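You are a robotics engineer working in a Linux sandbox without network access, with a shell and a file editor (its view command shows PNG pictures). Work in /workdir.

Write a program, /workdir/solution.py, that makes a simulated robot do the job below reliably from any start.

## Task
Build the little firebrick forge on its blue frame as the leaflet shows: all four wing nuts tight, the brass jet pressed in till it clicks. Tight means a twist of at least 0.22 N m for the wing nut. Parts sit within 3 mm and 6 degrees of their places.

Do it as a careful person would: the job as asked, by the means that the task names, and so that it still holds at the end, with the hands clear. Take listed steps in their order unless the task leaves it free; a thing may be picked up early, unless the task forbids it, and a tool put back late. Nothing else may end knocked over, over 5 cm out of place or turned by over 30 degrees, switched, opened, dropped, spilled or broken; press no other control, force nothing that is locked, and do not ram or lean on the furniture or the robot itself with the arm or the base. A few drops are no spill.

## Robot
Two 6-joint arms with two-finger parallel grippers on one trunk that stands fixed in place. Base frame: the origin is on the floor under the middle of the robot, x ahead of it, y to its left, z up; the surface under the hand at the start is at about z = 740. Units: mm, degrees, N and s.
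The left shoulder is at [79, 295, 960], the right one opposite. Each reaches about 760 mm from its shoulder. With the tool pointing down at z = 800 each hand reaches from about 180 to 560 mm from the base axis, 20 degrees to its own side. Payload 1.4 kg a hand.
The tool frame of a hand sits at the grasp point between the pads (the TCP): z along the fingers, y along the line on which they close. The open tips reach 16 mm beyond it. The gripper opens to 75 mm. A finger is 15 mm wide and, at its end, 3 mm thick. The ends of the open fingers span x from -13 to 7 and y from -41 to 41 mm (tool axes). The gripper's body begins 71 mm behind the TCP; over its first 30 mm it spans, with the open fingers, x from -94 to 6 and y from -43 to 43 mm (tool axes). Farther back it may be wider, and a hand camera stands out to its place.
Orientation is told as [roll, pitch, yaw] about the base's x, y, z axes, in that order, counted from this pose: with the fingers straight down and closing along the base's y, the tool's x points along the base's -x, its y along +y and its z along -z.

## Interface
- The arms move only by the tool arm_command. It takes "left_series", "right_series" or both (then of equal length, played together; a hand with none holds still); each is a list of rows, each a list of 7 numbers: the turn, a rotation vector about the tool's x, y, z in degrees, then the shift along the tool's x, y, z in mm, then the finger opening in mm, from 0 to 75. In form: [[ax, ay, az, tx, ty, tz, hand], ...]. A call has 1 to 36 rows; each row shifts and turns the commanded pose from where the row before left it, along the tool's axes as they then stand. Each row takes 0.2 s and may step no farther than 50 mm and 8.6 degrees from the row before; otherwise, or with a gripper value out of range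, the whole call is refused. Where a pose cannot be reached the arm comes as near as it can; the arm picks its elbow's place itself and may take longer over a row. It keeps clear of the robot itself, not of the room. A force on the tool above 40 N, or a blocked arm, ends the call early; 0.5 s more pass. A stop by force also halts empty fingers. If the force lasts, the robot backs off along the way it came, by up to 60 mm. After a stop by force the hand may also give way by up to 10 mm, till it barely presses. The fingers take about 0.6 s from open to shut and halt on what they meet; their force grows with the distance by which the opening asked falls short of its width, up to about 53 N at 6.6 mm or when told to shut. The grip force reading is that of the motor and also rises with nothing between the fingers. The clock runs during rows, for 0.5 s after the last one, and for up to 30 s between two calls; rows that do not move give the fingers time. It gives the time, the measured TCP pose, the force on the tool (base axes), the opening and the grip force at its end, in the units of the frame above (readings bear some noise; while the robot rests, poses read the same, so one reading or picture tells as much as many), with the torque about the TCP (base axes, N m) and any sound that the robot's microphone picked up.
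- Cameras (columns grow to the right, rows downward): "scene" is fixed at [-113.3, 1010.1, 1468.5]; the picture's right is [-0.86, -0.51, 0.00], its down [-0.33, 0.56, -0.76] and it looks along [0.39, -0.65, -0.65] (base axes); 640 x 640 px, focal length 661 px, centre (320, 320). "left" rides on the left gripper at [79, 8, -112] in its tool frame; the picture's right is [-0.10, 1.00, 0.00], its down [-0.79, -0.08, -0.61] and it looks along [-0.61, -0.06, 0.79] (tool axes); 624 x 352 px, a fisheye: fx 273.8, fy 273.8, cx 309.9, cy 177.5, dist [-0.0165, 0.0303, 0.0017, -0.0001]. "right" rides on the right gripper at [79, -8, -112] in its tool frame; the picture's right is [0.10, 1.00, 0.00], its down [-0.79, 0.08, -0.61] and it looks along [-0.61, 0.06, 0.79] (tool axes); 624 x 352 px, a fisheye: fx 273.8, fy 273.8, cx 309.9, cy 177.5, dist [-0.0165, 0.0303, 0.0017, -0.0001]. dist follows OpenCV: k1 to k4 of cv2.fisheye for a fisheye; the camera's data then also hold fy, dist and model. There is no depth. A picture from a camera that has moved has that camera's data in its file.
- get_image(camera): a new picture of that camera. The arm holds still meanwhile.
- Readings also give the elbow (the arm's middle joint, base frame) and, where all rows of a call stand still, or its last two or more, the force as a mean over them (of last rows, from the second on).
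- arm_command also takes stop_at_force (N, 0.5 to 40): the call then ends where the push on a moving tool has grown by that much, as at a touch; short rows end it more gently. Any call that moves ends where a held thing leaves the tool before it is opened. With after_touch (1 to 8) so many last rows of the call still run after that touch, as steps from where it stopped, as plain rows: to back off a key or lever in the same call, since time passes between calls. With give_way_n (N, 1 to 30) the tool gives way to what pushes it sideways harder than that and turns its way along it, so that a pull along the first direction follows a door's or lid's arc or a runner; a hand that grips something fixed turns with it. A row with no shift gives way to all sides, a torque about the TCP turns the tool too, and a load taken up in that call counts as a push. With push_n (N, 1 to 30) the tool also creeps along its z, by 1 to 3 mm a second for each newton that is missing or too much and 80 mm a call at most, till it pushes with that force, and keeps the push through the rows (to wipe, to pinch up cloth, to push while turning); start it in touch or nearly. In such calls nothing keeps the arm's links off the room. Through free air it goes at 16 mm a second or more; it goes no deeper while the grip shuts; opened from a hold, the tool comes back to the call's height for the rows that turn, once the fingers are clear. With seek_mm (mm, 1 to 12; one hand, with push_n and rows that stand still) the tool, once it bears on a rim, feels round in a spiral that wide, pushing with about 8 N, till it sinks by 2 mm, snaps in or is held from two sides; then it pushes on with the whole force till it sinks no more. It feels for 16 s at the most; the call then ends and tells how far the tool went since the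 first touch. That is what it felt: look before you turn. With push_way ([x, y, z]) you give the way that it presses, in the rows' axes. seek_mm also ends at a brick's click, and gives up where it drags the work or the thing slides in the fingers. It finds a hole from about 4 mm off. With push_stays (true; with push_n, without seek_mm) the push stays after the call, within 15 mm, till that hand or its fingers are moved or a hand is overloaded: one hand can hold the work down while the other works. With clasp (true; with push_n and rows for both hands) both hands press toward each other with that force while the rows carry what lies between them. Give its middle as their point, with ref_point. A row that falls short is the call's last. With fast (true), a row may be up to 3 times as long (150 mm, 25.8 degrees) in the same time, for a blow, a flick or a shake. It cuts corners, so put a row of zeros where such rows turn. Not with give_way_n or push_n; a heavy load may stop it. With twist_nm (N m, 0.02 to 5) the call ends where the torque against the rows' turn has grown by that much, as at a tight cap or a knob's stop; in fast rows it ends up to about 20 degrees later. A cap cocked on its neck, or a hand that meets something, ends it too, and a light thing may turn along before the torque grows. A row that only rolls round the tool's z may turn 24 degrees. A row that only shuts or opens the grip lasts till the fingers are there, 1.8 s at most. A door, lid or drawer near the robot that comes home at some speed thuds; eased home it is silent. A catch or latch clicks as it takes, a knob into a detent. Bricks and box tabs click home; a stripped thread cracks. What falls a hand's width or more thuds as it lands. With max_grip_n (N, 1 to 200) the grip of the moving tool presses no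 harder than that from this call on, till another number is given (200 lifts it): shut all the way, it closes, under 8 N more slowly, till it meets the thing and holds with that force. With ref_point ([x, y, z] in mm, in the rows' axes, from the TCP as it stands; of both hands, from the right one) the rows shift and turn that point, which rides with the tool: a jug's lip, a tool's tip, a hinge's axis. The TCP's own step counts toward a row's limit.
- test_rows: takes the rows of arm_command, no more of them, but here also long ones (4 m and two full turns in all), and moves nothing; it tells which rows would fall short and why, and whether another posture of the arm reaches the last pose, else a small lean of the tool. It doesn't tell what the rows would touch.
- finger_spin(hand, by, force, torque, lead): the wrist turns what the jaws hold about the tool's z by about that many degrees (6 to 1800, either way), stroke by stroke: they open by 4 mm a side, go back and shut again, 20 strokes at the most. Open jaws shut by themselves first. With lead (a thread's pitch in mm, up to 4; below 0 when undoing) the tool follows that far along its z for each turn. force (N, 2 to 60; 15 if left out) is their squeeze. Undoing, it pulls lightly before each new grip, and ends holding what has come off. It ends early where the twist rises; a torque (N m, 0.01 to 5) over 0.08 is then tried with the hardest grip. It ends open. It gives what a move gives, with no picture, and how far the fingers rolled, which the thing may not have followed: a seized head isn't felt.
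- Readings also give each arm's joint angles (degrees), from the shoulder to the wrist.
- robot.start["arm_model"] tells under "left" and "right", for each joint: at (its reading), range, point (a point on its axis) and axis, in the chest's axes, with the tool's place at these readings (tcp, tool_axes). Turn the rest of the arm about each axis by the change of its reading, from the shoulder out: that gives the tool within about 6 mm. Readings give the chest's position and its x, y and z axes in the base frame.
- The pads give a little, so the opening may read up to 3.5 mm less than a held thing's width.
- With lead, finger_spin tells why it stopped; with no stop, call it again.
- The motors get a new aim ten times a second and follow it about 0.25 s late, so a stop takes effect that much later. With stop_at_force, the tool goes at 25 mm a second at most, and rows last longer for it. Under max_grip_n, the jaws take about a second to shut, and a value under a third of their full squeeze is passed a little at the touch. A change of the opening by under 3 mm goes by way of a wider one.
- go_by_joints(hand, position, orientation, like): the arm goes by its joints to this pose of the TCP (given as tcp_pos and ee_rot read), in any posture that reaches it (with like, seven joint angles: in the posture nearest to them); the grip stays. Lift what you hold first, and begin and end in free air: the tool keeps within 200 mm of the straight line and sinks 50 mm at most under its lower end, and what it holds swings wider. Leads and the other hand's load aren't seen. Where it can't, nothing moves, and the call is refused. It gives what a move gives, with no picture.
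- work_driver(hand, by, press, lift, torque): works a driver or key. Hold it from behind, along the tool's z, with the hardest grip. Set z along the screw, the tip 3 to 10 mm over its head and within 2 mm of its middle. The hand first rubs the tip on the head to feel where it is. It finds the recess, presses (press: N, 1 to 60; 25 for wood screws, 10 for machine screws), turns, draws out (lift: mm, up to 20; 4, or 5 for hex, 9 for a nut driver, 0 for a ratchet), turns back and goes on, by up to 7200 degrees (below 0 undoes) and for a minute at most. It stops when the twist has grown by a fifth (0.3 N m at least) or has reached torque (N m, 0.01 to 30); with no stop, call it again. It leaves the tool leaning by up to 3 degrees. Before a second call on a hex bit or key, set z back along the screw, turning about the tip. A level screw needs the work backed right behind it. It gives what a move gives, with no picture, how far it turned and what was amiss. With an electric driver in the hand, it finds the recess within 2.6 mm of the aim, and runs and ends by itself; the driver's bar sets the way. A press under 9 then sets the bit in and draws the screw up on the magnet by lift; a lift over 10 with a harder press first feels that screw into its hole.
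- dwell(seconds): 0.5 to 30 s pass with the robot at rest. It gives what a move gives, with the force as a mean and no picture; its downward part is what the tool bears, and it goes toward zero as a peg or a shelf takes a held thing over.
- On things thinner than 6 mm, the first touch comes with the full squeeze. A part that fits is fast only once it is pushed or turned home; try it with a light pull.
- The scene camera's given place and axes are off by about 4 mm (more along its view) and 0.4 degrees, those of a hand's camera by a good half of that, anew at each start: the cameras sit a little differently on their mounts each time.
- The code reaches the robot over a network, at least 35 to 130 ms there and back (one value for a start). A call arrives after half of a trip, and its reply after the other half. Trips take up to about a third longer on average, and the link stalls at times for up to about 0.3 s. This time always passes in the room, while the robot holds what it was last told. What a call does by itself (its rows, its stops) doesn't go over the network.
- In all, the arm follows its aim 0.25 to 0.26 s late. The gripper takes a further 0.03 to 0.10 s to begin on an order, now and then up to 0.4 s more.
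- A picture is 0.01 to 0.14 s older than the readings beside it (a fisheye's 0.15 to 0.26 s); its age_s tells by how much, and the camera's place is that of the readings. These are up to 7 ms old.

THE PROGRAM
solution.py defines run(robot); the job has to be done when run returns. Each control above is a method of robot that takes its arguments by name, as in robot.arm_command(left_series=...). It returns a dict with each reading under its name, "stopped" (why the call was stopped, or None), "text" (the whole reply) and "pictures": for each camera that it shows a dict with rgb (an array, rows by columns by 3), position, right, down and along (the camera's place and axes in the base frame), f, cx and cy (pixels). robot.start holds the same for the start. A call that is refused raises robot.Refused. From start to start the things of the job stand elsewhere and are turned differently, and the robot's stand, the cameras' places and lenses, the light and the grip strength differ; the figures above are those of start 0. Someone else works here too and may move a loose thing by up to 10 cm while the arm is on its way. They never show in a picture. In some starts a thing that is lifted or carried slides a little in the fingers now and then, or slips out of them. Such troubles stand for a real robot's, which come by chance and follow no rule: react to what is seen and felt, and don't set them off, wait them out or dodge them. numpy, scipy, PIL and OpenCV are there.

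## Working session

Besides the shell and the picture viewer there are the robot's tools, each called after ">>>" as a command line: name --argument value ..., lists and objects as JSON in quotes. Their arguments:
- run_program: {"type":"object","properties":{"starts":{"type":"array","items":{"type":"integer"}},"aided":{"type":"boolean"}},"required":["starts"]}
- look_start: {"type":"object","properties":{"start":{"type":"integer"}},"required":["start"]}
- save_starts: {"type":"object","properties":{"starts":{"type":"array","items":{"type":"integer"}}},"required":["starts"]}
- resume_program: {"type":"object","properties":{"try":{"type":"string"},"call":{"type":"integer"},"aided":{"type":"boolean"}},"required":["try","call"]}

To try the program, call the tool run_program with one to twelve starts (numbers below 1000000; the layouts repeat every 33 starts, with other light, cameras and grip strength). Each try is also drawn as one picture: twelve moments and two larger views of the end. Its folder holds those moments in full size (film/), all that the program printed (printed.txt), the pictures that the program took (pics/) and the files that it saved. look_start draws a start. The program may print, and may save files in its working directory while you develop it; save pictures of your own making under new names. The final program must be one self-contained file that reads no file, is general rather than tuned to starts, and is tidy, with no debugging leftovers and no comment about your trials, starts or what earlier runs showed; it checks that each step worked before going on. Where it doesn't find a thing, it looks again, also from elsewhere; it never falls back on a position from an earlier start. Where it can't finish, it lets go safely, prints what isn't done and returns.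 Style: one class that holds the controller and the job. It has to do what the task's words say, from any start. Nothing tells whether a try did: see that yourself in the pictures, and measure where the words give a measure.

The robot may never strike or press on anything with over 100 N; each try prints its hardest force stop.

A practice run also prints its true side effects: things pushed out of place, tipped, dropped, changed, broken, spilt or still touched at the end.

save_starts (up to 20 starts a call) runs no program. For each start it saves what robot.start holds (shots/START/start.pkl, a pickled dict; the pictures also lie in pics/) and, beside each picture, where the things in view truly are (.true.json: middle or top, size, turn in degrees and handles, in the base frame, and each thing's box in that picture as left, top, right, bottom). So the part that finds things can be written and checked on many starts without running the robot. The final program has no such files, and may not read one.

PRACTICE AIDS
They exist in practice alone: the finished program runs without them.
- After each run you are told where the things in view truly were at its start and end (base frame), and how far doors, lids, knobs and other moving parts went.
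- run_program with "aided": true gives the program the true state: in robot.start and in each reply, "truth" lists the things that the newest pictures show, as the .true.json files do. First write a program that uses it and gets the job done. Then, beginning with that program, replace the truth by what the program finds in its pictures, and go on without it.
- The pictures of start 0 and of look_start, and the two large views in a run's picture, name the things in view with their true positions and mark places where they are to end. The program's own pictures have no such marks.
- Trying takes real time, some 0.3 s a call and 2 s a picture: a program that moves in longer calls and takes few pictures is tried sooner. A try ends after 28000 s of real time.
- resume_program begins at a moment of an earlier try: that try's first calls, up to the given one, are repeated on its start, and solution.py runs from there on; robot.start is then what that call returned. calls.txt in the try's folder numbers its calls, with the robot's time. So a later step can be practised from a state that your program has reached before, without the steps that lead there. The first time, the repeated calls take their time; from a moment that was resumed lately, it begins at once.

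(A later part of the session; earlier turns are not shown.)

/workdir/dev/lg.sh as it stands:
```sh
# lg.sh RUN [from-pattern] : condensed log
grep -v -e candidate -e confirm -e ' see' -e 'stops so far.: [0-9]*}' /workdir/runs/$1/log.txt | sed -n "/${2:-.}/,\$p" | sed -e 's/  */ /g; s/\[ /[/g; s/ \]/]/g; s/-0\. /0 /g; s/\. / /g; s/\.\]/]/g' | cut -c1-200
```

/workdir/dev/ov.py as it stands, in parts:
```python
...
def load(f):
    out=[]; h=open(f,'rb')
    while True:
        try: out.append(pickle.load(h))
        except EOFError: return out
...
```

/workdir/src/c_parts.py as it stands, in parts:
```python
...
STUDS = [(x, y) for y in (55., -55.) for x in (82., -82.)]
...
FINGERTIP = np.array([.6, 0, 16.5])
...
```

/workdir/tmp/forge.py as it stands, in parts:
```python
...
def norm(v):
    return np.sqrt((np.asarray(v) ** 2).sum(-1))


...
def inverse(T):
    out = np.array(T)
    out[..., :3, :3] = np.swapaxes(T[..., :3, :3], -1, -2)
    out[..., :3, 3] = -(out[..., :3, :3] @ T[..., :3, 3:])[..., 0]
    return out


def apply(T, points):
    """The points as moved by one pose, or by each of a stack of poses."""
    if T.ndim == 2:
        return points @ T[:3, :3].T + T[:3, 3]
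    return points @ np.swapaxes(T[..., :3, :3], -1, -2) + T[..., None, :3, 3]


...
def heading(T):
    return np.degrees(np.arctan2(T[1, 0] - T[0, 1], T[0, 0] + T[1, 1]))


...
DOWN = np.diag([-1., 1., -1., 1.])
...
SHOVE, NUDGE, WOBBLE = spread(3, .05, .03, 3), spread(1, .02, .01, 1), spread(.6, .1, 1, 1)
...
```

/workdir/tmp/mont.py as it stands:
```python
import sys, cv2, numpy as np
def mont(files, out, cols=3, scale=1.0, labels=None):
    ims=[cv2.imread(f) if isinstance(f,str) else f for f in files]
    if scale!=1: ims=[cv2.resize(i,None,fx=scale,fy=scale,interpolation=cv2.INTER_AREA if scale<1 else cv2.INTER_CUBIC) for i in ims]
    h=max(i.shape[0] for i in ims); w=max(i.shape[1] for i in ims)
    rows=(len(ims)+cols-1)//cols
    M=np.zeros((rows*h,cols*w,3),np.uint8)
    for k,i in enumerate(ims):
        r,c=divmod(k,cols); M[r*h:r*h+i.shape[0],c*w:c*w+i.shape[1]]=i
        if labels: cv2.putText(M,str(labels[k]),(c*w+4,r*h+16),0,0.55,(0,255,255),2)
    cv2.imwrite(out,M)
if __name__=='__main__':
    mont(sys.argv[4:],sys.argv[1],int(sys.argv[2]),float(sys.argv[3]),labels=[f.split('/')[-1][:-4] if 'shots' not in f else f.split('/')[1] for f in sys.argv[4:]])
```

```bash
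cd /workdir && for s in 42 44 45 51 52 55; do echo "== $s"; sh dev/lg.sh 039_start$s 'part 4' | sed '/part 7/q' | grep -E "PICK|peck|PUT|DONE|SETBACK" | sed -e 's/ray.*//; s/PICK \([a-z]*\) \([a-z]*\) \[[^]]*\]/PICK \1 \2/' | awk '/peck/{n++; last=$0; next} {if(n) print "   " n "x", last; n=0; print}' | cut -c1-125 | head -24; done
```

```text
== 42
[283 362] PICK long right tilt 19 [0 0 44.8] [-31 23.7 120.3 15 -2.4 2]
   3x [301 393] peck -3 [-0.9 -1.9] -> [-0.2 0.4 0.7] [-0.2 -0.4 0] [-0.3 1.2 1.3 -0.6 0.6 0.1] 
[305 397] PUT long [-0.3 0.8 0.8] [0.2 -0.5 -0.2] 0.83
[305 397] DONE long [-0.6 0.2 0.1]
[305 397] PICK long right tilt 19 [0 0 44.8] [10.3 38.1 96.9 24.3 -4.4 -5.8]
   1x [323 424] peck -3 [0 -0] -> [0.9 0.7 0.5] [-0.2 -0.5 -0.1] [0 0.9 1.2 -0.7 0.7 0.1] 
[327 428] PUT long [0.6 0.7 0.4] [-0.3 -1.1 -0.3] 0.87
[327 428] DONE long [-0.9 1.1 0]
[327 428] PICK short right tilt 28 [0 0 38.6] [0.7 64.3 52.1 33.8 -2.4 0.2]
   4x [350 457] peck -2 [0.1 0.6] -> [-1.9 -1.2 0.6] [-0.5 0.5 0.7] [-0.2 1.8 1.6 -0.9 -0.2 0.2] 
[354 461] PUT short [-0.9 -0.9 0.7] [0 -0.5 0.7] 0.85
[354 461] SETBACK part 6, short a long brick has to be set again
[360 465] PICK long left tilt 19 [0 0 44.8] [-37.5 29.5 96.1 36.2 13.1 36.6]
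   4x [395 514] peck -3 [-6 6] -> [31 -18.2 38.4] [-5.7 -28.2 0.2] [0.4 4.9 2.2 0.6 2.1 -0] 
[395 514] SETBACK part 5, long the place is out of reach
[401 518] SETBACK part 5, long the long sits badly in the hand
[422 540] PICK long left tilt 28 [16 0 45.6] [-8.6 16 134 -0.4 5.6 7.8]
   2x [450 574] peck -3 [0.1 -0.9] -> [0.1 -0.3 0.2] [0 -0.4 -0.1] [0.2 1.8 0.4 -0.2 -0.4 0.1] 
[454 578] PUT long [-0.1 -0.6 0.2] [-0.2 -0.9 -0] 0.87
[454 578] SETBACK part 5, long a short brick has to be set again
[536 750] SETBACK part 5, long a short is not to be found
[548 768] DONE long [0.7 -0.4 0.7]
[548 768] PICK short right tilt 28 [12 0 38.6] [28.2 70.3 38.9 48.5 17.8 41.9]
[551 772] SETBACK part 6, short the short is not where it was
== 44
[210 306] PICK long right tilt 19 [0 0 44.8] [2.6 52.5 71 38.2 3.6 4.8]
   2x [226 331] peck -3 [1.2 -0.2] -> [-0.7 -0.4 0.6] [0 0.2 0] [0 1.2 1.1 -0.7 -0.2 0.2] 
[230 335] PUT long [-2.9 -1 -0.6] [0.1 0.4 0.1] 0.90
[230 335] SETBACK part 4, long a long brick has to be set again
[236 339] PICK long right tilt 28 [16 0 45.6] [51 28.3 100.9 28.5 19.3 33]
   1x [253 356] peck -3 [0 0] -> [-0.7 0 0.1] [0.1 0.2 0.3] [0 1.5 0.8 -0.5 -0.4 -0.2] 
[257 360] PUT long [-1.8 -0.3 -0.3] [-0.1 0.4 0.3] 0.89
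[257 360] DONE long [0.2 -1.7 -0]
[257 360] PICK long right tilt 55 [-64 0 47.6] [-8.7 72.4 45.1 24.8 43.9 38.2]
   3x [298 406] peck -3 [3.4 2.3] -> [-0.3 -1 2] [-0.3 1.2 0.3] [0 1.4 0.9 -0.4 -2.6 -0.3] 
[302 410] PUT long [0.2 -1.3 0.7] [0.1 0.2 0.6] 0.88
[302 410] SETBACK part 5, long a long brick has to be set again
[309 415] PICK long left tilt 28 [-16 0 37.6] [-42.7 18.1 117 25.7 -19.7 -44.7]
   2x [328 441] peck -3 [-0.9 0.1] -> [0.6 -0.6 0.3] [0.1 -0.2 -0.3] [0.1 1.5 1 -0.7 0.1 0.1] 
[332 445] PUT long [0.4 -0.9 -0.1] [-0.1 -0.4 -0.3] 0.87
[332 445] SETBACK part 4, long a long brick has to be set again
[338 448] DONE long [0.7 -0.6 0.2]
[338 448] PICK long right tilt 19 [0 0 44.8] [41.7 49.4 63.7 54.5 15.6 44.9]
   2x [357 476] peck -3 [0.8 0.3] -> [-0.6 -1 -0] [0 0.4 0.1] [0.1 1.4 0.1 -0.1 -0.5 -0] 
[361 480] PUT long [-1.9 -1.6 -0.5] [0 0.1 0.2] 0.88
[361 480] SETBACK part 5, long a long brick has to be set again
[367 484] PICK long right tilt 19 [0 0 44.8] [41.7 49.8 63.2 54.6 16 44.4]
   1x [383 502] peck -3 [0 0] -> [-1.2 -0.5 0.5] [0.1 0.4 0.1] [0 1.3 0.3 -0.2 -0.3 -0.1] 
[387 506] PUT long [-2.2 -0.8 -0.4] [0.3 0.5 0.2] 0.90
== 45
[336 390] PICK long right tilt 19 [0 0 44.8] [-40.4 20.5 124.8 14.3 3.2 5.7]
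   3x [355 421] peck -3 [-1.9 -1] -> [0.7 -0.4 0.3] [0 -0.5 -0] [0.1 1.2 1.1 -0.3 0.4 -0] 
[359 425] PUT long [2.1 -0.7 0.2] [-0.5 -0.2 0] 0.84
[359 425] SETBACK part 4, long a long brick has to be set again
[365 429] PICK long left tilt 19 [0 0 44.8] [-45.4 49.6 63.9 56.1 11.2 42.4]
   1x [382 451] peck -3 [0 0] -> [-0.1 -0.8 0.4] [-0.1 -0.3 0.1] [0 1.3 0.5 -0.4 -0.1 -0.1] 
[386 455] PUT long [1.1 0.1 -0.1] [0.7 -0.7 0.4] 0.89
[386 455] DONE long [0.5 1.2 -0]
[386 455] PICK long right tilt 55 [16 0 39.6] [4.6 70.4 49 27.3 47.7 46.1]
[406 484] PICK long right tilt 19 [0 0 44.8] [-40 20.8 124.1 14.6 3.2 5]
   2x [423 508] peck -3 [-1.2 -0.6] -> [1 -0.5 0.1] [-0.1 -0.4 -0] [0 0.9 1.2 -0.6 0.4 0.1] 
[427 512] PUT long [0.9 -1 -0.3] [-0.4 -0.9 -0.2] 0.88
[427 512] DONE long [0.8 0.9 -0]
[427 512] PICK short right tilt 19 [11 0 37.8] [-7.4 14 135 28.7 -18.9 -92.3]
   2x [442 538] peck -2 [0 0] -> [0.1 0.4 0.4] [0.1 1 -0.1] [0 1.7 1.1 -0.4 -0.1 0.1] 
[446 542] PUT short [0.1 0.8 0.6] [0.7 0 -0.2] 0.85
[446 542] DONE short [-0.3 0.4 0]
== 51
[197 263] PICK long right tilt 46 [-64 0 39] [12.3 58.1 70.5 24.2 36.6 44.8]
   1x [226 301] peck -3 [0 0] -> [-0.9 -0.9 1.1] [-0.3 -0.1 0.1] [-0.1 2 0.9 -1 1.1 -0.2] 
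[230 305] PUT long [-0.8 -0.7 0.3] [-0.1 -0.5 0] 0.89
[230 305] DONE long [0.7 -0.6 0.1]
[230 305] PICK long right tilt 1 [0 0 35.1] [14.6 16.8 134.3 29.6 -0.7 -10.9]
[247 326] PICK long right tilt 28 [16 0 37.6] [19.4 10.8 144.4 -0.4 -9.2 -19.9]
   2x [264 350] peck -3 [-1.1 0.1] -> [1.2 -0.2 0] [0 -0.4 -0.1] [0 1.2 0.9 -0.4 0.6 -0] 
[268 354] PUT long [2.6 -0.4 -0.4] [0.1 -0.5 -0.1] 0.82
[268 354] SETBACK part 5, long a long brick has to be set again
[275 360] PICK long left tilt 19 [0 0 44.8] [-35.2 36.2 86.1 39.5 9.1 33]
   1x [296 386] peck -3 [0 -0] -> [-0.6 -0.8 -0.1] [-0.3 -0.6 -0.2] [0 1.5 0.5 -0.3 -0.1 0.1] 
[300 390] PUT long [-0.7 -0.8 -0.3] [-0.6 -0.8 -0.2] 0.87
[300 390] SETBACK part 5, long a long brick has to be set again
[306 394] PICK long right tilt 19 [0 0 44.8] [33.8 34.9 88.7 42.4 -11.9 -38.3]
   1x [320 413] peck -3 [0 0] -> [0.8 1 0.2] [0.1 -0.3 0] [0 1.3 0.9 -0.5 0.3 0.1] 
[324 417] PUT long [0.9 1.4 -0.2] [0.1 -0.7 0.1] 0.81
[324 417] DONE long [-1.3 1 -0]
[324 417] DONE long [-0.1 -1.7 0.2]
[324 417] PICK short right tilt 28 [0 0 38.6] [10.6 50.7 78 26.1 8.5 15.3]
   29x [393 505] peck -2 [-2.2 4.2] -> [-3.1 1.9 0.2] [-0.1 0.1 -0] [0 2.6 -0.1 0.4 -0.8 0.5] 
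[397 509] PUT short [-4.1 2 -0.5] [-0.3 0.2 0.5] 0.82
[397 509] SETBACK part 6, short a long brick has to be set again
[404 514] PICK long left tilt 19 [0 0 44.8] [-35.5 35.6 87 39.6 9.7 33.4]
   25x [479 648] peck -3 [-6 6] -> [25 -11.8 34.7] [-4.4 -22.5 0.4] [0.2 4.9 1.3 0.4 2 0.3] 
== 52
[211 306] PICK long right tilt 28 [16 0 37.6] [23.3 27.9 118.6 5.4 -8.3 -14]
   1x [227 333] peck -3 [0 -0] -> [-0.1 0 0.3] [-0.1 0.4 -0] [0 1.5 0.1 0.1 0.5 0] 
[231 338] PUT long [-0.8 -0.7 0.2] [-0.2 0.2 0] 0.81
[231 338] DONE long [0.5 -1 0]
[231 338] PICK long right tilt 28 [16 0 37.6] [24.8 57.2 65.6 29.9 -10.5 -18.4]
   1x [249 364] peck -3 [0 0] -> [0 -0.1 0.3] [-0.1 0.3 0.1] [-0.1 1.6 0.6 -0.2 0.3 -0.1] 
[253 368] PUT long [-2.9 0.2 0.1] [0.4 -0.3 0.2] 0.86
[253 368] SETBACK part 5, long a long brick has to be set again
[259 372] PICK long left tilt 19 [0 0 44.8] [-42.1 42.9 75.5 50.7 12.5 39.6]
   1x [280 400] peck -3 [0 0] -> [0.1 -0.7 0] [-0.1 0.2 0.1] [0 1.3 0.7 -0.6 -0.3 0] 
[284 405] PUT long [-0.2 -0.3 -0.3] [0.1 0.7 0] 0.88
[284 405] DONE long [0.4 -0.1 -0]
[284 405] PICK short right tilt 19 [11 0 37.8] [9 63.4 51.1 53.7 -15.8 -53.4]
   2x [299 432] peck -2 [0 -0] -> [-0.2 0.5 1] [-0.5 0.6 0.1] [0.1 1.9 1.2 -0.7 -0.2 0] 
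[303 436] PUT short [0.2 0.8 0.3] [-0.1 0.1 0.2] 0.88
[303 436] DONE short [0.5 0.9 0]
== 55
[229 320] PICK long right tilt 19 [0 0 44.8] [-16.3 22.3 122.4 15 5.1 15.3]
   3x [252 353] peck -3 [-2.3 -1.6] -> [-0.4 -0.2 -0.3] [-0.1 -0.4 0.1] [-0.1 1.3 0 0.1 -0.2 -0.1] 
[256 357] PUT long [0.4 -0.3 -0.9] [-0.4 -0.6 0.1] 0.86
[256 357] DONE long [0 -0.1 -0.1]
[256 357] PICK long right tilt 19 [0 0 44.8] [17.4 39.1 94.6 27 -7.3 -24.5]
   1x [276 387] peck -3 [0 0] -> [0.4 -0.2 -0.1] [-0.3 -0.3 0.2] [-0.1 1.5 0.3 0 0 -0.1] 
[280 391] PUT long [2 0.4 -0.5] [0 -0.6 0.2] 0.89
[280 391] DONE long [-0.3 1.8 -0]
[280 391] PICK short right tilt 55 [-11 0 40.6] [6.1 69.1 54.9 7.2 33.6 26.8]
[302 419] PICK short right tilt 28 [0 0 38.6] [-18 19.6 131 0.8 9.7 17.9]
   2x [318 442] peck -2 [0 0] -> [-0.8 0.6 -0.5] [-0.3 -0.5 -0.2] [0 1.8 1.2 -0.4 0.6 -0.2] 
[322 446] PUT short [-1.2 0.8 0.2] [0 0.1 0.4] 0.82
[322 446] DONE short [-1 0.8 0]
```

```bash
cd /workdir
ls runs/039_start51 | grep -v ck_; sh dev/lg.sh 039_start51 'part 6' | grep -E "peck|inhand|grip|BRING" | head -66 | awk '!/inhand \[-?0 -?0 -?0\]/' | cut -c1-140
```

```text
calls.txt
film
film.png
log.txt
moves.pkl
pics
printed.txt
seen.pkl
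solution.py
[331 426] grip 37.40
[333 427] inhand [-0.3 1.2 0.1] [1.2 0.4 0.6]
[333 427] BRING [499.5 -16.7 791.7] [28.9 51.8 62.4 50 22.7 51]
[335 431] inhand [0.3 -0.4 -0.3] [-0.5 -0.1 0.3]
[337 434] peck 54 [0 -0] -> [1.9 0.6 57.5] [0.3 -0.3 -0.3] [-0.1 1 0.4 -0.3 0.1 0.2] ray [-0.7 0 -0.7]
[339 437] inhand [0.5 0 -0.2] [-0.1 -0.3 0.1]
[339 437] peck 54 [-1.4 -0.2] -> [0.5 1.2 57.1] [0.5 0.3 0] [0 1 0.2 -0.1 0 0] ray [-0.8 0 -0.7]
[341 439] peck 54 [-1.5 -1.4] -> [-0.8 -1.7 56.9] [0.1 0.1 0] [0 0.9 0.4 -0.2 -0.3 0] ray [-0.7 0 -0.7]
[343 442] peck 54 [-0.7 0.2] -> [-1.1 -1 57] [0.1 0.1 0.1] [0 1 0.3 -0.2 -0.3 0.1] ray [-0.7 0 -0.7]
[345 444] peck 54 [-0.8 0.6] -> [-1.2 -1 57] [0.1 0 0.1] [0 0.9 0.4 -0.3 -0.3 0.1] ray [-0.7 0 -0.7]
[347 447] peck 54 [0.7 0.8] -> [0.7 -1.1 57.1] [-0.1 -0.1 -0.1] [-0.1 0.8 0.7 -0.6 -0.3 0.2] ray [-0.7 0 -0.7]
[349 449] peck 54 [-0.2 2.3] -> [-0.5 0.2 57] [0 0.1 0.1] [-0.1 1 0.2 -0.3 -0.4 0.1] ray [-0.7 0 -0.7]
[351 452] peck 54 [-0.2 1.2] -> [-0.8 0.8 57] [0.2 0.2 0.1] [0 0.8 0.4 -0.1 -0.4 0] ray [-0.7 0 -0.7]
[353 454] inhand [-0.7 0.1 0.1] [0.1 0.8 -0.1]
[353 454] peck 54 [1.2 1.3] -> [1.6 -1.2 56.9] [-0.3 -0.9 -0.1] [-0.1 0.8 0.7 -0.7 -0.3 0.1] ray [-0.7 0 -0.7]
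[355 457] peck 54 [-0.9 2.3] -> [-0.6 -0.2 57.2] [0.2 -0.3 0] [-0.2 1.2 -0.1 -0.2 0 0.2] ray [-0.8 0 -0.7]
[357 459] peck 54 [0.2 1.5] -> [0 -1.5 57.1] [0.1 -0.2 0] [-0.2 1.2 0 -0.2 -0.1 0.2] ray [-0.8 0 -0.7]
[359 462] peck 54 [0.4 3.6] -> [-1 0.9 57.1] [0.2 0 0] [-0.2 1.2 -0.3 0.2 -0.1 0.3] ray [-0.8 0 -0.7]
[361 464] peck 54 [0 2.2] -> [-0.4 -0.3 57.3] [0.2 0.1 0] [-0.1 1.4 -0.4 0.1 -0.3 0.1] ray [-0.8 0 -0.7]
[363 467] peck 54 [1.6 2.3] -> [0.2 -0.8 57.2] [0 0 -0] [-0.2 1.2 -0.1 0 -0.2 0.3] ray [-0.8 0 -0.7]
[365 469] peck 54 [0.5 3.8] -> [-0.8 1 57.4] [0.2 0.2 -0] [-0.1 1.5 -0.7 0.4 -0.3 0.3] ray [-0.8 0 -0.7]
[367 472] peck 54 [1 1.7] -> [0.5 -1 57.3] [0.2 0.2 -0] [-0.1 1.6 -0.9 0.6 -0.4 0.2] ray [-0.8 0 -0.7]
[369 474] peck 54 [1.7 3.5] -> [1 0.2 57.2] [0.1 0.1 0.2] [-0.1 1.3 -0.4 0 -0.3 0.1] ray [-0.8 0 -0.7]
[371 477] peck 54 [-0.5 3.1] -> [0.4 1 57.4] [0.2 0.2 -0.1] [0 1.7 -1.1 0.6 -0.4 0] ray [-0.8 0 -0.7]
[373 479] peck 54 [0.7 1.6] -> [1.3 -1 57.4] [0.2 0.2 -0.1] [-0.2 1.8 -1.2 0.6 -0.4 0.2] ray [-0.8 0 -0.7]
[375 482] peck 54 [-0.5 3.8] -> [0.6 1.2 57.2] [0 0.1 -0.2] [0 1.7 -0.9 0.4 -0.3 0.3] ray [-0.8 0 -0.7]
[377 484] peck 54 [-1.7 1.5] -> [0.5 0.5 57.4] [0.4 0.3 -0.2] [0.1 2.1 -1.8 1.2 -0.4 0.2] ray [-0.8 0 -0.7]
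[379 487] peck 54 [-0.3 1.8] -> [1.1 -0.5 57] [0.2 0.2 -0.1] [0 1.9 -1.4 0.8 -0.3 0.3] ray [-0.8 0 -0.7]
[381 489] peck 54 [-2.7 2.9] -> [-0.7 2 57.3] [0.3 0.2 0.1] [0.2 1.7 -1.2 0.7 -0.3 0.1] ray [-0.8 0 -0.7]
[383 492] peck 54 [-1.5 -0.1] -> [1.6 -2 57] [0 0.1 -0] [0.2 1.7 -0.9 0.2 -0.4 0.1] ray [-0.8 0 -0.7]
[385 494] peck 54 [-1.8 2.9] -> [-0.8 1.4 57.1] [0.2 0.1 0.1] [0 1.5 -0.8 0.4 -0.3 0.2] ray [-0.8 0 -0.7]
[387 497] peck 54 [-3.1 1.1] -> [-0.4 -0.8 57.1] [0.1 0.1 -0] [0.2 1.8 -1.1 0.4 -0.4 0.1] ray [-0.8 0 -0.7]
[389 500] peck 54 [-0.9 1.1] -> [0.4 -2.2 57.2] [0.1 0.1 0.1] [0 1.8 -1.3 0.5 -0.3 0.2] ray [-0.8 0 -0.7]
[391 502] peck 54 [-2.2 4.2] -> [-0.9 -0.1 49] [-0.4 -0.2 0.1] [0 1.3 -2 1.2 -0.3 0.2] ray [-0.8 0 -0.7]
[393 505] inhand [0.6 0.1 0] [0.1 0.1 -0]
[393 505] peck -2 [-2.2 4.2] -> [-3.1 1.9 0.2] [-0.1 0.1 -0] [0 2.6 -0.1 0.4 -0.8 0.5] ray [-0.8 0 -0.7]
[409 525] grip 37.70
[411 527] inhand [0.2 -0.3 -0.4] [-0.5 -0.5 -0.1]
[411 527] BRING [439.2 44.2 791.9] [-35.4 36.9 84.8 41.4 9.5 33.4]
```

```bash
cd /workdir && python dev/ov.py 039_start51 2 2 326 339 361 397; python dev/free.py 039_start51 short,long 324 335 339 361 389 391 393 397 2>&1 | tail -30
```

```text
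324 long [-56.1  -1.7  52.2] step [-0.2  0.3 -0.3] [-0.1 -0.1 -0.1] sd [0.2 0.3 0.3] 333 0.87 0.09
324 long [54.6  0.9 51.8] step [-0.1 -0.3 -0.1] [ 0.1 -0.2 -0. ] sd [1.  0.9 0.4] 200 0.81 0.06
335 long [-56.3  -1.7  52.2] step [-1.3 -1.2 -0.9] [0.1 0.3 0.3] sd [0.6 0.6 0.5] 194 0.88 0.17
335 long [54.3  0.2 52.4] step [ 1.2 -0.5  0. ] [-1.4  0.4  0.3] sd [0.4 0.8 0.8] 187 0.87 0.31
335 short [  2.5  66.7 131.7] step [-0.6 -0.  -0.4] [-0.  -0.1  0.1] sd [0.2 0.2 0.2] 181 0.77 0.23
339 long [-56.3  -1.9  52.2] step [-1.2 -1.2 -0.9] [0.1 0.2 0.1] sd [0.6 0.6 0.5] 185 0.89 0.18
339 long [54.4  0.1 52.4] step [ 0.9 -0.3 -0.4] [-1.   0.3  0.2] sd [0.3 0.7 0.5] 202 0.80 0.38
339 short [  0.5  64.7 109.1] step [-0.7 -0.1 -0.5] [ 0.  -0.   0.1] sd [0.2 0.2 0.1] 175 0.79 0.25
361 long [-56.4  -2.2  52.2] step [-1.2 -0.8 -0.8] [0.  0.1 0.1] sd [0.6 0.6 0.5] 185 0.90 0.14
361 long [54.9 -0.  52.5] step [ 0.  -0.3 -0.6] [-0.3  0.2  0.2] sd [0.3 0.7 0.5] 201 0.83 0.24
361 short [ -0.4  63.2 109.3] step [-0.3 -0.3 -0.2] [0.1 0.3 0.4] sd [0.2 0.2 0.2] 175 0.77 0.31
389 long [-56.5  -2.4  52. ] step [-1.1 -0.5 -0.8] [-0.1  0.3  0.3] sd [0.6 0.6 0.5] 182 0.89 0.16
389 long [55.2 -0.  52.4] step [ 0.5  0.  -0. ] [-0.6 -0.   0.1] sd [0.3 0.6 0.5] 222 0.76 0.19
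389 short [  0.4  61.3 109.2] step [ 0.1  0.1 -0.3] [-0.2  0.3 -0.1] sd [0.2 0.2 0.2] 172 0.75 0.20
391 long [-56.5  -2.4  52. ] step [-1.3 -0.7 -0.8] [-0.1  0.   0.1] sd [0.6 0.6 0.4] 183 0.89 0.20
391 long [55.2 -0.  52.4] step [-0.1 -0.  -0.4] [-0.1  0.1 -0.1] sd [0.2 0.7 0.5] 204 0.84 0.26
391 short [ -0.9  63.4 101. ] step [-0.6  0.3 -0.4] [-0.5  0.1 -0.1] sd [0.3 0.2 0.2] 142 0.75 0.25
393 long [-56.5  -2.3  52.1] step [-0.6  0.3  0.1] [-0.4  0.3  1. ] sd [0.3 0.9 0.3] 142 0.88 0.45
393 long [55.2 -0.  52.4] step [-0.9  0.3 -0.1] [ 0.9  0.1 -0.4] sd [0.1 0.2 0.1] 244 0.84 0.86
393 short [-3.1 65.4 52.2] step [-0.6  0.1 -0.6] [-0.1  0.1 -0.1] sd [0.5 0.3 0.2] 72 0.72 0.27
397 long [-58.   -2.2  52.1] step [0.2 0.1 0.1] [-0.2  0.3  0.6] sd [0.3 0.6 0.3] 220 0.89 0.17
397 long [54.7 -0.1 52.4] step [-1.1 -0.1 -0.4] [0.8 0.5 0.5] sd [0.1 0.3 0.2] 232 0.86 0.29
397 short [-4.1 65.5 51.5] step [-0.8 -0.1 -0.7] [ 0.1 -0.   0.1] sd [0.7 0.4 0.3] 125 0.82 0.19
```

View /workdir/tmp/m.png

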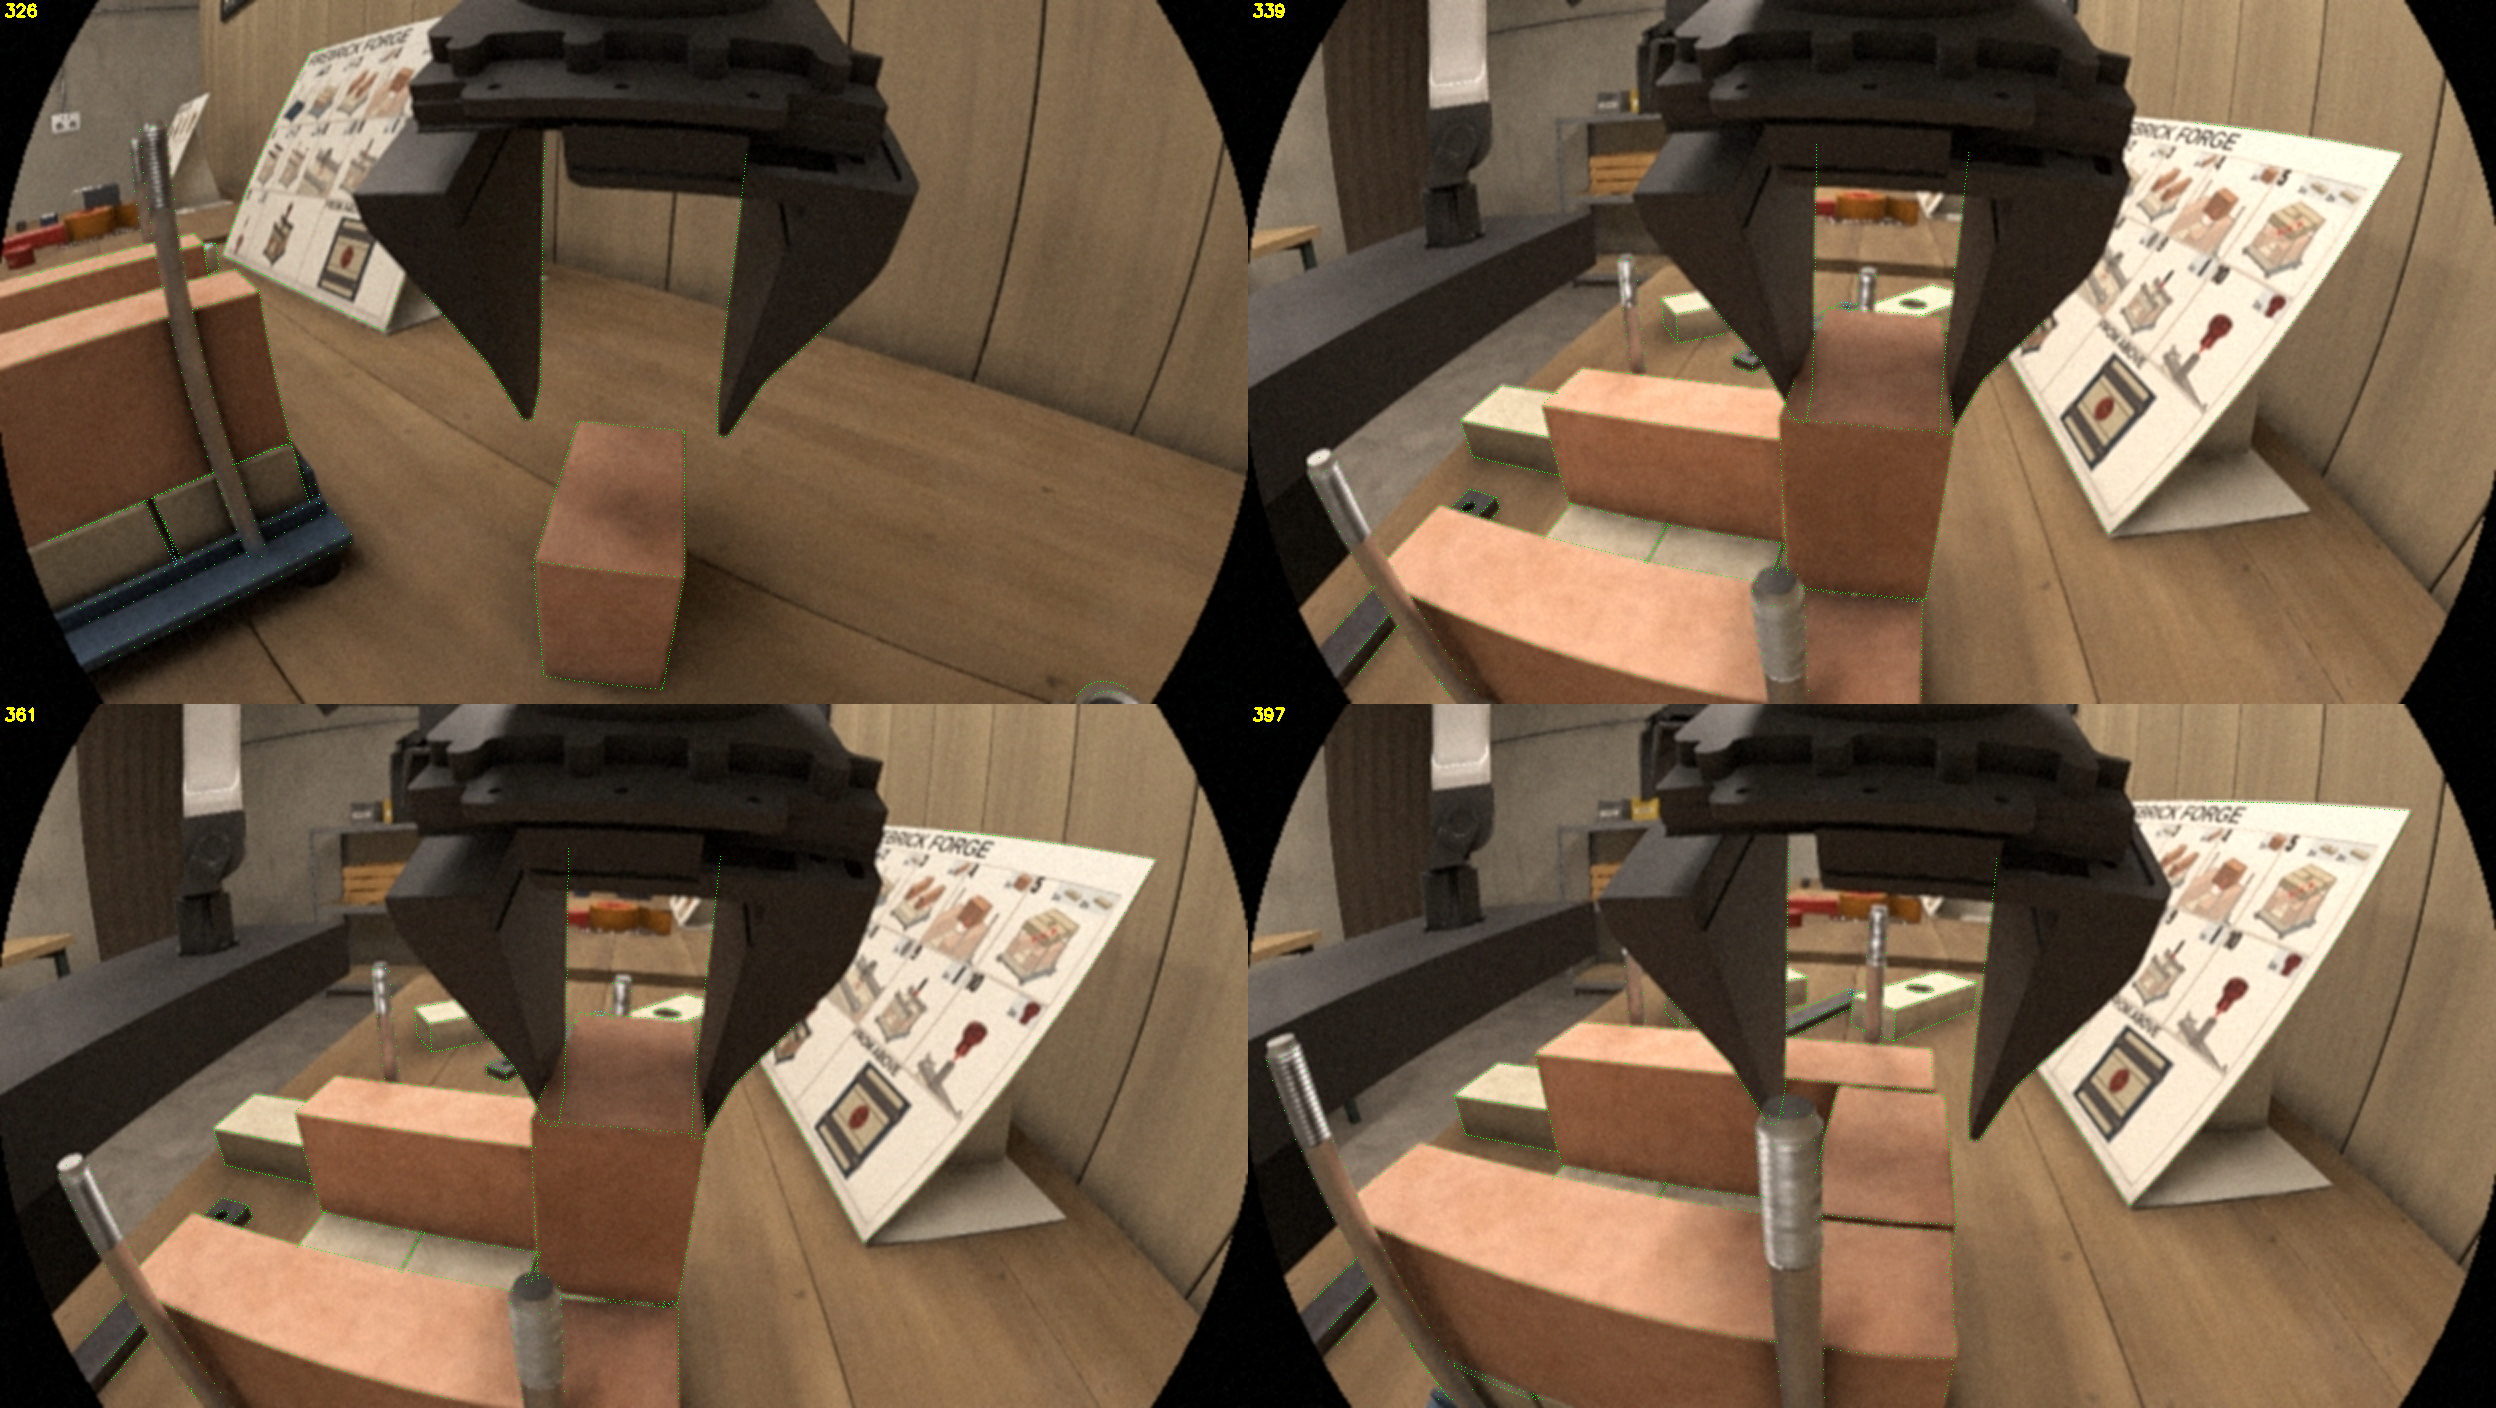

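```bash
cd /workdir
sh dev/lg.sh 039_start45 'part 13' | grep -E "PICK|PARK|SETBACK|stop |excess|SEARCH|LOST|BRING|heard|TURN|PUT" | cut -c1-140 | head -44
```

```text
[844 1095] PARK nut [355 -470] 10.82
[844 1095] PICK nut right [266.4 -334.9 758.9] tilt 6 [0 0 2.6] [-6.7 24.6 135.1 24.8 -0.8 4.7]
[853 1106] BRING [355 -470 740] [-29.9 43.2 99.8 39.7 -0.8 -4.6]
[862 1116] PICK nut right [348.6 -468.1 759.4] tilt 30 [0 0 4.8] [-30.7 21.9 141.3 -14.7 0.7 -2.9]
[870 1123] BRING [460.1 83.2 896.9] [43.7 49.1 51.8 49.9 3.9 0.3]
[880 1137] PUT nut [1.2 -0.6 2] [0.5 -0.9 0] 0.83
[880 1137] TURN left 27.43 21 tilt 22 [-29.9 42.1 63 72 19.3 72.2] [-23.4 44.6 58.9 77.1 -23.5 -82.6]
[947 1312] stop stopped in row 1 (left hand): the held thing left the tool; the commanded pose is now the measured one
[949 1315] stop stopped in row 10 (left hand): the torque grew by the amount asked; the commanded pose is now the measured one
[956 1323] PICK nut right [455.9 -239.9 758.4] tilt 6 [0 0 2.6] [4.9 54.5 78.7 50.6 3.2 -32.6]
[966 1335] BRING [345.7 -78.5 897] [47.7 21.2 95.1 62.1 -3.6 77]
[1040 1435] SETBACK part 14, nut the nut does not go into its place
[1046 1440] BRING [345.8 -77.8 897] [47.6 21.2 95.1 62.1 -3.5 77.1]
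[1120 1534] SETBACK part 14, nut the nut does not go into its place
[1126 1538] BRING [230 5 740] [65.2 45.7 95.1 42.3 -1.9 10.9]
[1135 1550] PICK nut right [229.5 7.3 758.9] tilt 6 [0 0 2.6] [65 46.7 93.4 44.1 -0.9 11.7]
[1143 1558] BRING [346.1 -77.3 897] [31.4 24.3 90.8 62.9 1.7 -66.3]
[1217 1656] SETBACK part 14, nut the nut does not go into its place
[1223 1661] BRING [347.3 -77.1 897] [30.4 23.7 92.1 61.4 3.9 -65.2]
[1297 1753] SETBACK part 14, nut the nut does not go into its place
[1303 1758] BRING [230 5 740] [63.3 44.5 97.3 39.5 2.9 13.2]
[1312 1771] PICK nut right [230.1 10.1 759.2] tilt 14 [0 0 3.4] [65.9 54.2 81.6 56.1 -2.7 10]
[1320 1779] BRING [347.7 -76.5 897] [52.4 24.5 93.4 64 -12.8 72.3]
[1394 1875] SETBACK part 14, nut the nut does not go into its place
[1400 1880] BRING [347.2 -76.6 897] [50.2 23.1 93.6 63.5 -8.1 73.8]
[1474 1973] SETBACK part 14, nut the nut does not go into its place
[1480 1977] BRING [230 5 740] [65.4 48.2 91 46.4 -2.1 10.3]
[1489 1989] PICK nut right [228.4 -1.6 759.6] tilt 22 [0 0 4.1] [60.4 26.5 129 2.3 8.4 14.9]
[1501 2001] BRING [346.9 -76.8 897] [39.3 9.6 109.7 38.3 -3.3 -14.8]
[1575 2094] SETBACK part 14, nut the nut does not go into its place
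[1581 2098] BRING [349.4 -77.8 897] [40.8 11 107.7 41.7 -10.7 -35.1]
[1655 2190] SETBACK part 14, nut the nut does not go into its place
[1661 2195] BRING [230 5 740] [63.3 31.9 118.9 14.7 2.8 12.5]
```

```bash
cd /workdir && cat dev/lib.py | head -40; cat dev/free.py | head -30; cat > tmp/t51.py <<'E'
import sys; sys.path.insert(0,'/workdir/dev')
from ov import *
run,a,b=sys.argv[1],int(sys.argv[2]),int(sys.argv[3])
S=load(f'/workdir/runs/{run}/seen.pkl'); M=load(f'/workdir/runs/{run}/moves.pkl')
for m in M:
    if a<=m[0]<=b:
        s=[s for s in S if s[0]<=m[0]][-1]; F=dict(s[5])['frame']
        T=inverse(F)@m[10]; p=apply(T,FINGERTIP)
        st=min(STUDS,key=lambda s:norm(p[:2]-s))
        print(m[0],p-[*st,151],'%.0f'%heading(T@DOWN),m[7],m[3],m[6][2])
E
python tmp/t51.py 039_start52 545 567; python tmp/t51.py 039_start52 857 878
```

```text
import pickle,sys,glob,os,time
os.environ['OPENBLAS_NUM_THREADS']='1'
sys.path.insert(0,'/workdir/tmp')
from mont import mont
_src=''.join(open(f).read() for f in sorted(glob.glob('/workdir/src/*.py')))
if not os.path.exists('/workdir/tmp/forge.py') or open('/workdir/tmp/forge.py').read()!=_src: open('/workdir/tmp/forge.py','w').write(_src)
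from forge import *
np.set_printoptions(precision=2,suppress=True,linewidth=220)
KIND={'forge frame':'frame','flat firebrick':'flat','bored firebrick':'bored','long firebrick':'long','short firebrick':'short','clamp bar':'bar','burner nozzle':'nozzle','burner pipe':'pipe','air bell':'bell','wing nut':'nut','burner rest':'rest'}
def truepose(t):
    k=KIND[t['name']]; return shift(*t['centre'][:2],t['foot_top_z'][0])@turn('z',t['yaw']+90*(k=='long'))
def overlay(b,view,scale=2,things=None,crop=None):
    im=cv2.resize(view.rgb[:,:,::-1],None,fx=scale,fy=scale,interpolation=cv2.INTER_CUBIC)
    back=inverse(view.camera)
    L=[(SHAPES[t.kind],back@b.where(t),b.blockers(view,t)) for t in (things or b.things)]+[(f,back@T,[]) for f,T,g in view.robot[1:3]]
    for form,M,o in L:
        try: e=visible_edges(view.lens,form,M,o)
        except Exception as ex: continue
        for p,c in zip(((e.pixels+.5)*scale-.5).round().astype(int),e.crowded): im[p[1]:p[1]+1+scale//5,p[0]:p[0]+1+scale//5]=(255,255,0) if c else (0,255,0)
    if crop is not None:
        u=project(view.lens,apply(back,np.array(crop[0],float))); r=int(crop[1]*scale)
        im=cv2.getRectSubPix(im,(2*r,2*r),tuple(float(x) for x in np.round(u*scale)+.5))
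    return im[::-1,::-1].copy()
# free.py RUN kind calls... : free fits of things of a kind against the belief
import sys; sys.path.insert(0,'/workdir/dev')
from ov import *
_c={}
def getview(run,n):
    if run not in _c: _c[run]=(load(f'/workdir/runs/{run}/seen.pkl'),picfiles(run),woods(run))
    S,F,W=_c[run]; s=min(S[::-1],key=lambda s:abs(s[0]-n))
    n,hand,cam,tool,op,things=s[:6]; f=F[n]
    pic=json.load(open(f[:-4]+'.json')); pic['rgb']=cv2.imread(f)[:,:,::-1].copy()
    b=ForgeBuilder.__new__(ForgeBuilder); b.things=[Record(kind=k,pose=T,parent=None) for k,T in things]
    v=Record(rgb=pic['rgb'],lens=make_lens(pic),camera=cam,robot=[(*x,1.) for x in b.hand_bodies(tool,op)],n=n,tool=tool,hand=hand,opening=op)
    cells=((np.log(v.rgb+np.float32(6))-np.float32(W[hand]))@TONE_AXES-TONE_LOW)/TONE_STEP
    v.tones=(np.rint(cells).clip(0,TONE_CELLS-1)@np.float32([TONE_CELLS**2,TONE_CELLS,1])).astype(np.uint16)
    return b,v
FORMS=[PALM,CAMERA_ARM,*FINGERS.values(),*ARM_LINKS]
class Un(pickle.Unpickler):
    def persistent_load(s,k): return Record if k=='R' else FORMS[k]
def cks(run): return sorted(int(f.split('_')[-1][:-4]) for f in glob.glob(f'/workdir/runs/{run}/ck_*.pkl'))
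def ck(run,n): return Un(open(f'/workdir/runs/{run}/ck_{n}.pkl','rb')).load()
def woods(run):
    c=cks(run); return {a.hand:a.wood for a in ck(run,c[len(c)//2])['arms']}
def free(b,v,t,prior=spread(2,2,2,2)):
    return fit_edges(v,SHAPES[t.kind],inverse(v.camera)@t.pose,prior,b.blockers(v,t))
if __name__=='__main__':
    np.set_printoptions(precision=1)
    for n in sys.argv[3:]:
        b,v=getview(sys.argv[1],int(n)); F=inverse(b.of_kind('frame')[0].pose)
        for t in b.of_kind(*sys.argv[2].split(',')):
            if norm((t.pose-v.tool)[:3,3])>170: continue
            f=free(b,v,t)
545 [0.9  0.33 3.7 ] 136 14.9 [ 0.04  1.06  0.1   0.29  0.06 -1.03] 0.05
546 [ 9.64 10.03  5.12] 136 49.7 [-0.06  1.18  0.13 -2.28 -0.34 -0.81] 0.02
547 [0.78 2.01 4.28] -75 49.9 [-0.03  0.6  -0.51  0.04  0.36  0.25] -0.03
549 [-1.01  1.34  4.  ] -75 14.9 [ 0.1   0.32 -0.21  0.02  0.27 -0.13] -0.01
550 [0.3  0.5  3.74] 136 14.9 [ 0.19  0.86  0.38  0.07 -0.12 -1.12] 0.17
551 [10.35 10.59  5.29] 136 49.7 [ 0.1   0.97  0.42 -2.69 -0.8  -0.83] -0.01
552 [0.92 0.6  4.21] -75 49.9 [-0.06  0.73 -0.72  0.5   0.23  0.35] -0.02
555 [-1.14  0.53  4.14] -75 14.9 [ 0.22 -0.08  0.04  0.11  0.31 -0.3 ] -0.04
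556 [0.95 0.82 3.67] 136 14.9 [-0.03  1.15 -0.02  0.29  0.26 -0.82] 0.13
557 [10.57 10.21  5.04] 136 49.7 [-0.06  1.27 -0.01 -2.31 -0.55 -0.62] 0.03
558 [2.55 9.59 4.25] -76 49.9 [-0.05  0.7  -0.61 -1.27  1.13  0.67] -0.05
560 [-0.1   1.49  4.17] -75 14.6 [ 0.05  0.29 -0.13 -0.17  0.25  0.08] 0.02
562 [0.89 0.71 4.02] -159 14.6 [ 0.08  0.01 -0.01  0.   -0.02  0.08] 0.04
563 [0.69 0.97 3.82] -162 14.2 [ 0.08  0.42  0.07  0.22 -0.91 -3.21] 0.4
564 [ 1.99 -0.04  3.97] -169 14.2 [-0.13  0.54 -0.07  0.44 -0.76 -3.24] 0.46
565 [1.38 0.52 3.78] -176 14.4 [-0.05  0.58 -0.16  0.63 -0.76 -3.93] 0.63
566 [0.95 0.55 3.88] -176 14.2 [ 0.02  0.1  -0.11  0.19 -0.09 -0.41] 0.13
567 [1.06 0.44 3.87] -176 50.2 [ 0.01  0.1  -0.11  0.19 -0.09 -0.31] 0.03
857 [-0.83 -0.66  5.01] -127 14.4 [ 0.29  1.2   0.69  0.11  0.36 -0.37] 0.04
858 [-4.86  3.35  5.3 ] -127 49.4 [ 0.19  1.29  0.59 -0.99  0.84 -0.26] 0.01
859 [0.33 0.31 6.45] 23 49.4 [-0.18  1.23 -1.4   1.01  0.27  0.17] -0.01
861 [-0.31 -0.75  6.99] 23 14.2 [-0.06  0.26  0.42 -0.29  0.17 -0.04] -0.01
862 [-0.36 -0.55  6.36] -127 14.2 [ 0.17  1.51  0.37  0.37  0.65 -0.37] 0.08
863 [-0.47 -0.2   4.83] -127 49.9 [ 0.16  1.31  0.41  0.32  0.63 -0.44] 0.05
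864 [0.17 1.1  6.46] 23 49.9 [-0.19  0.53 -0.16 -0.06  0.26  0.16] -0.03
866 [-0.48 -0.54  6.17] 23 14.2 [-0.03  0.26  0.21 -0.19  0.07 -0.13] 0.01
868 [-0.63 -1.26  6.6 ] -111 13.9 [ 0.02 -0.01 -0.01  0.    0.   -0.  ] 0.02
869 [-0.23 -0.8   6.02] -119 13.4 [ 0.31  0.94 -0.15  0.69 -0.47 -1.59] 0.24
870 [-0.1  -1.13  6.12] -126 13.4 [ 0.33  1.43 -1.01  1.43 -0.44 -1.96] 0.31
871 [ 0.04 -0.34  6.73] -126 13.4 [0.03 0.08 0.   0.01 0.   0.01] 0.09
872 [ 0.07 -0.38  6.52] -126 50.4 [0.03 0.04 0.03 0.01 0.   0.01] 0.03
873 [-0.48  0.23  6.71] 22 50.4 [-0.11  1.07 -1.07  0.72  0.26  0.26] -0.08
875 [-2.31 -6.59  5.85] 23 21.6 [ 0.05  0.53 -0.18  0.93  0.97 -0.44] 0.21
877 [-12.18   9.25   4.02] -59 1.2 [-0.06  0.18  0.01 -0.5   0.72 -0.13] 0.04
878 [-8.33 13.05  1.54] -67 0.0 [ 0.13  1.04 -0.24 -2.56 -0.37 -0.41] 0.05
```

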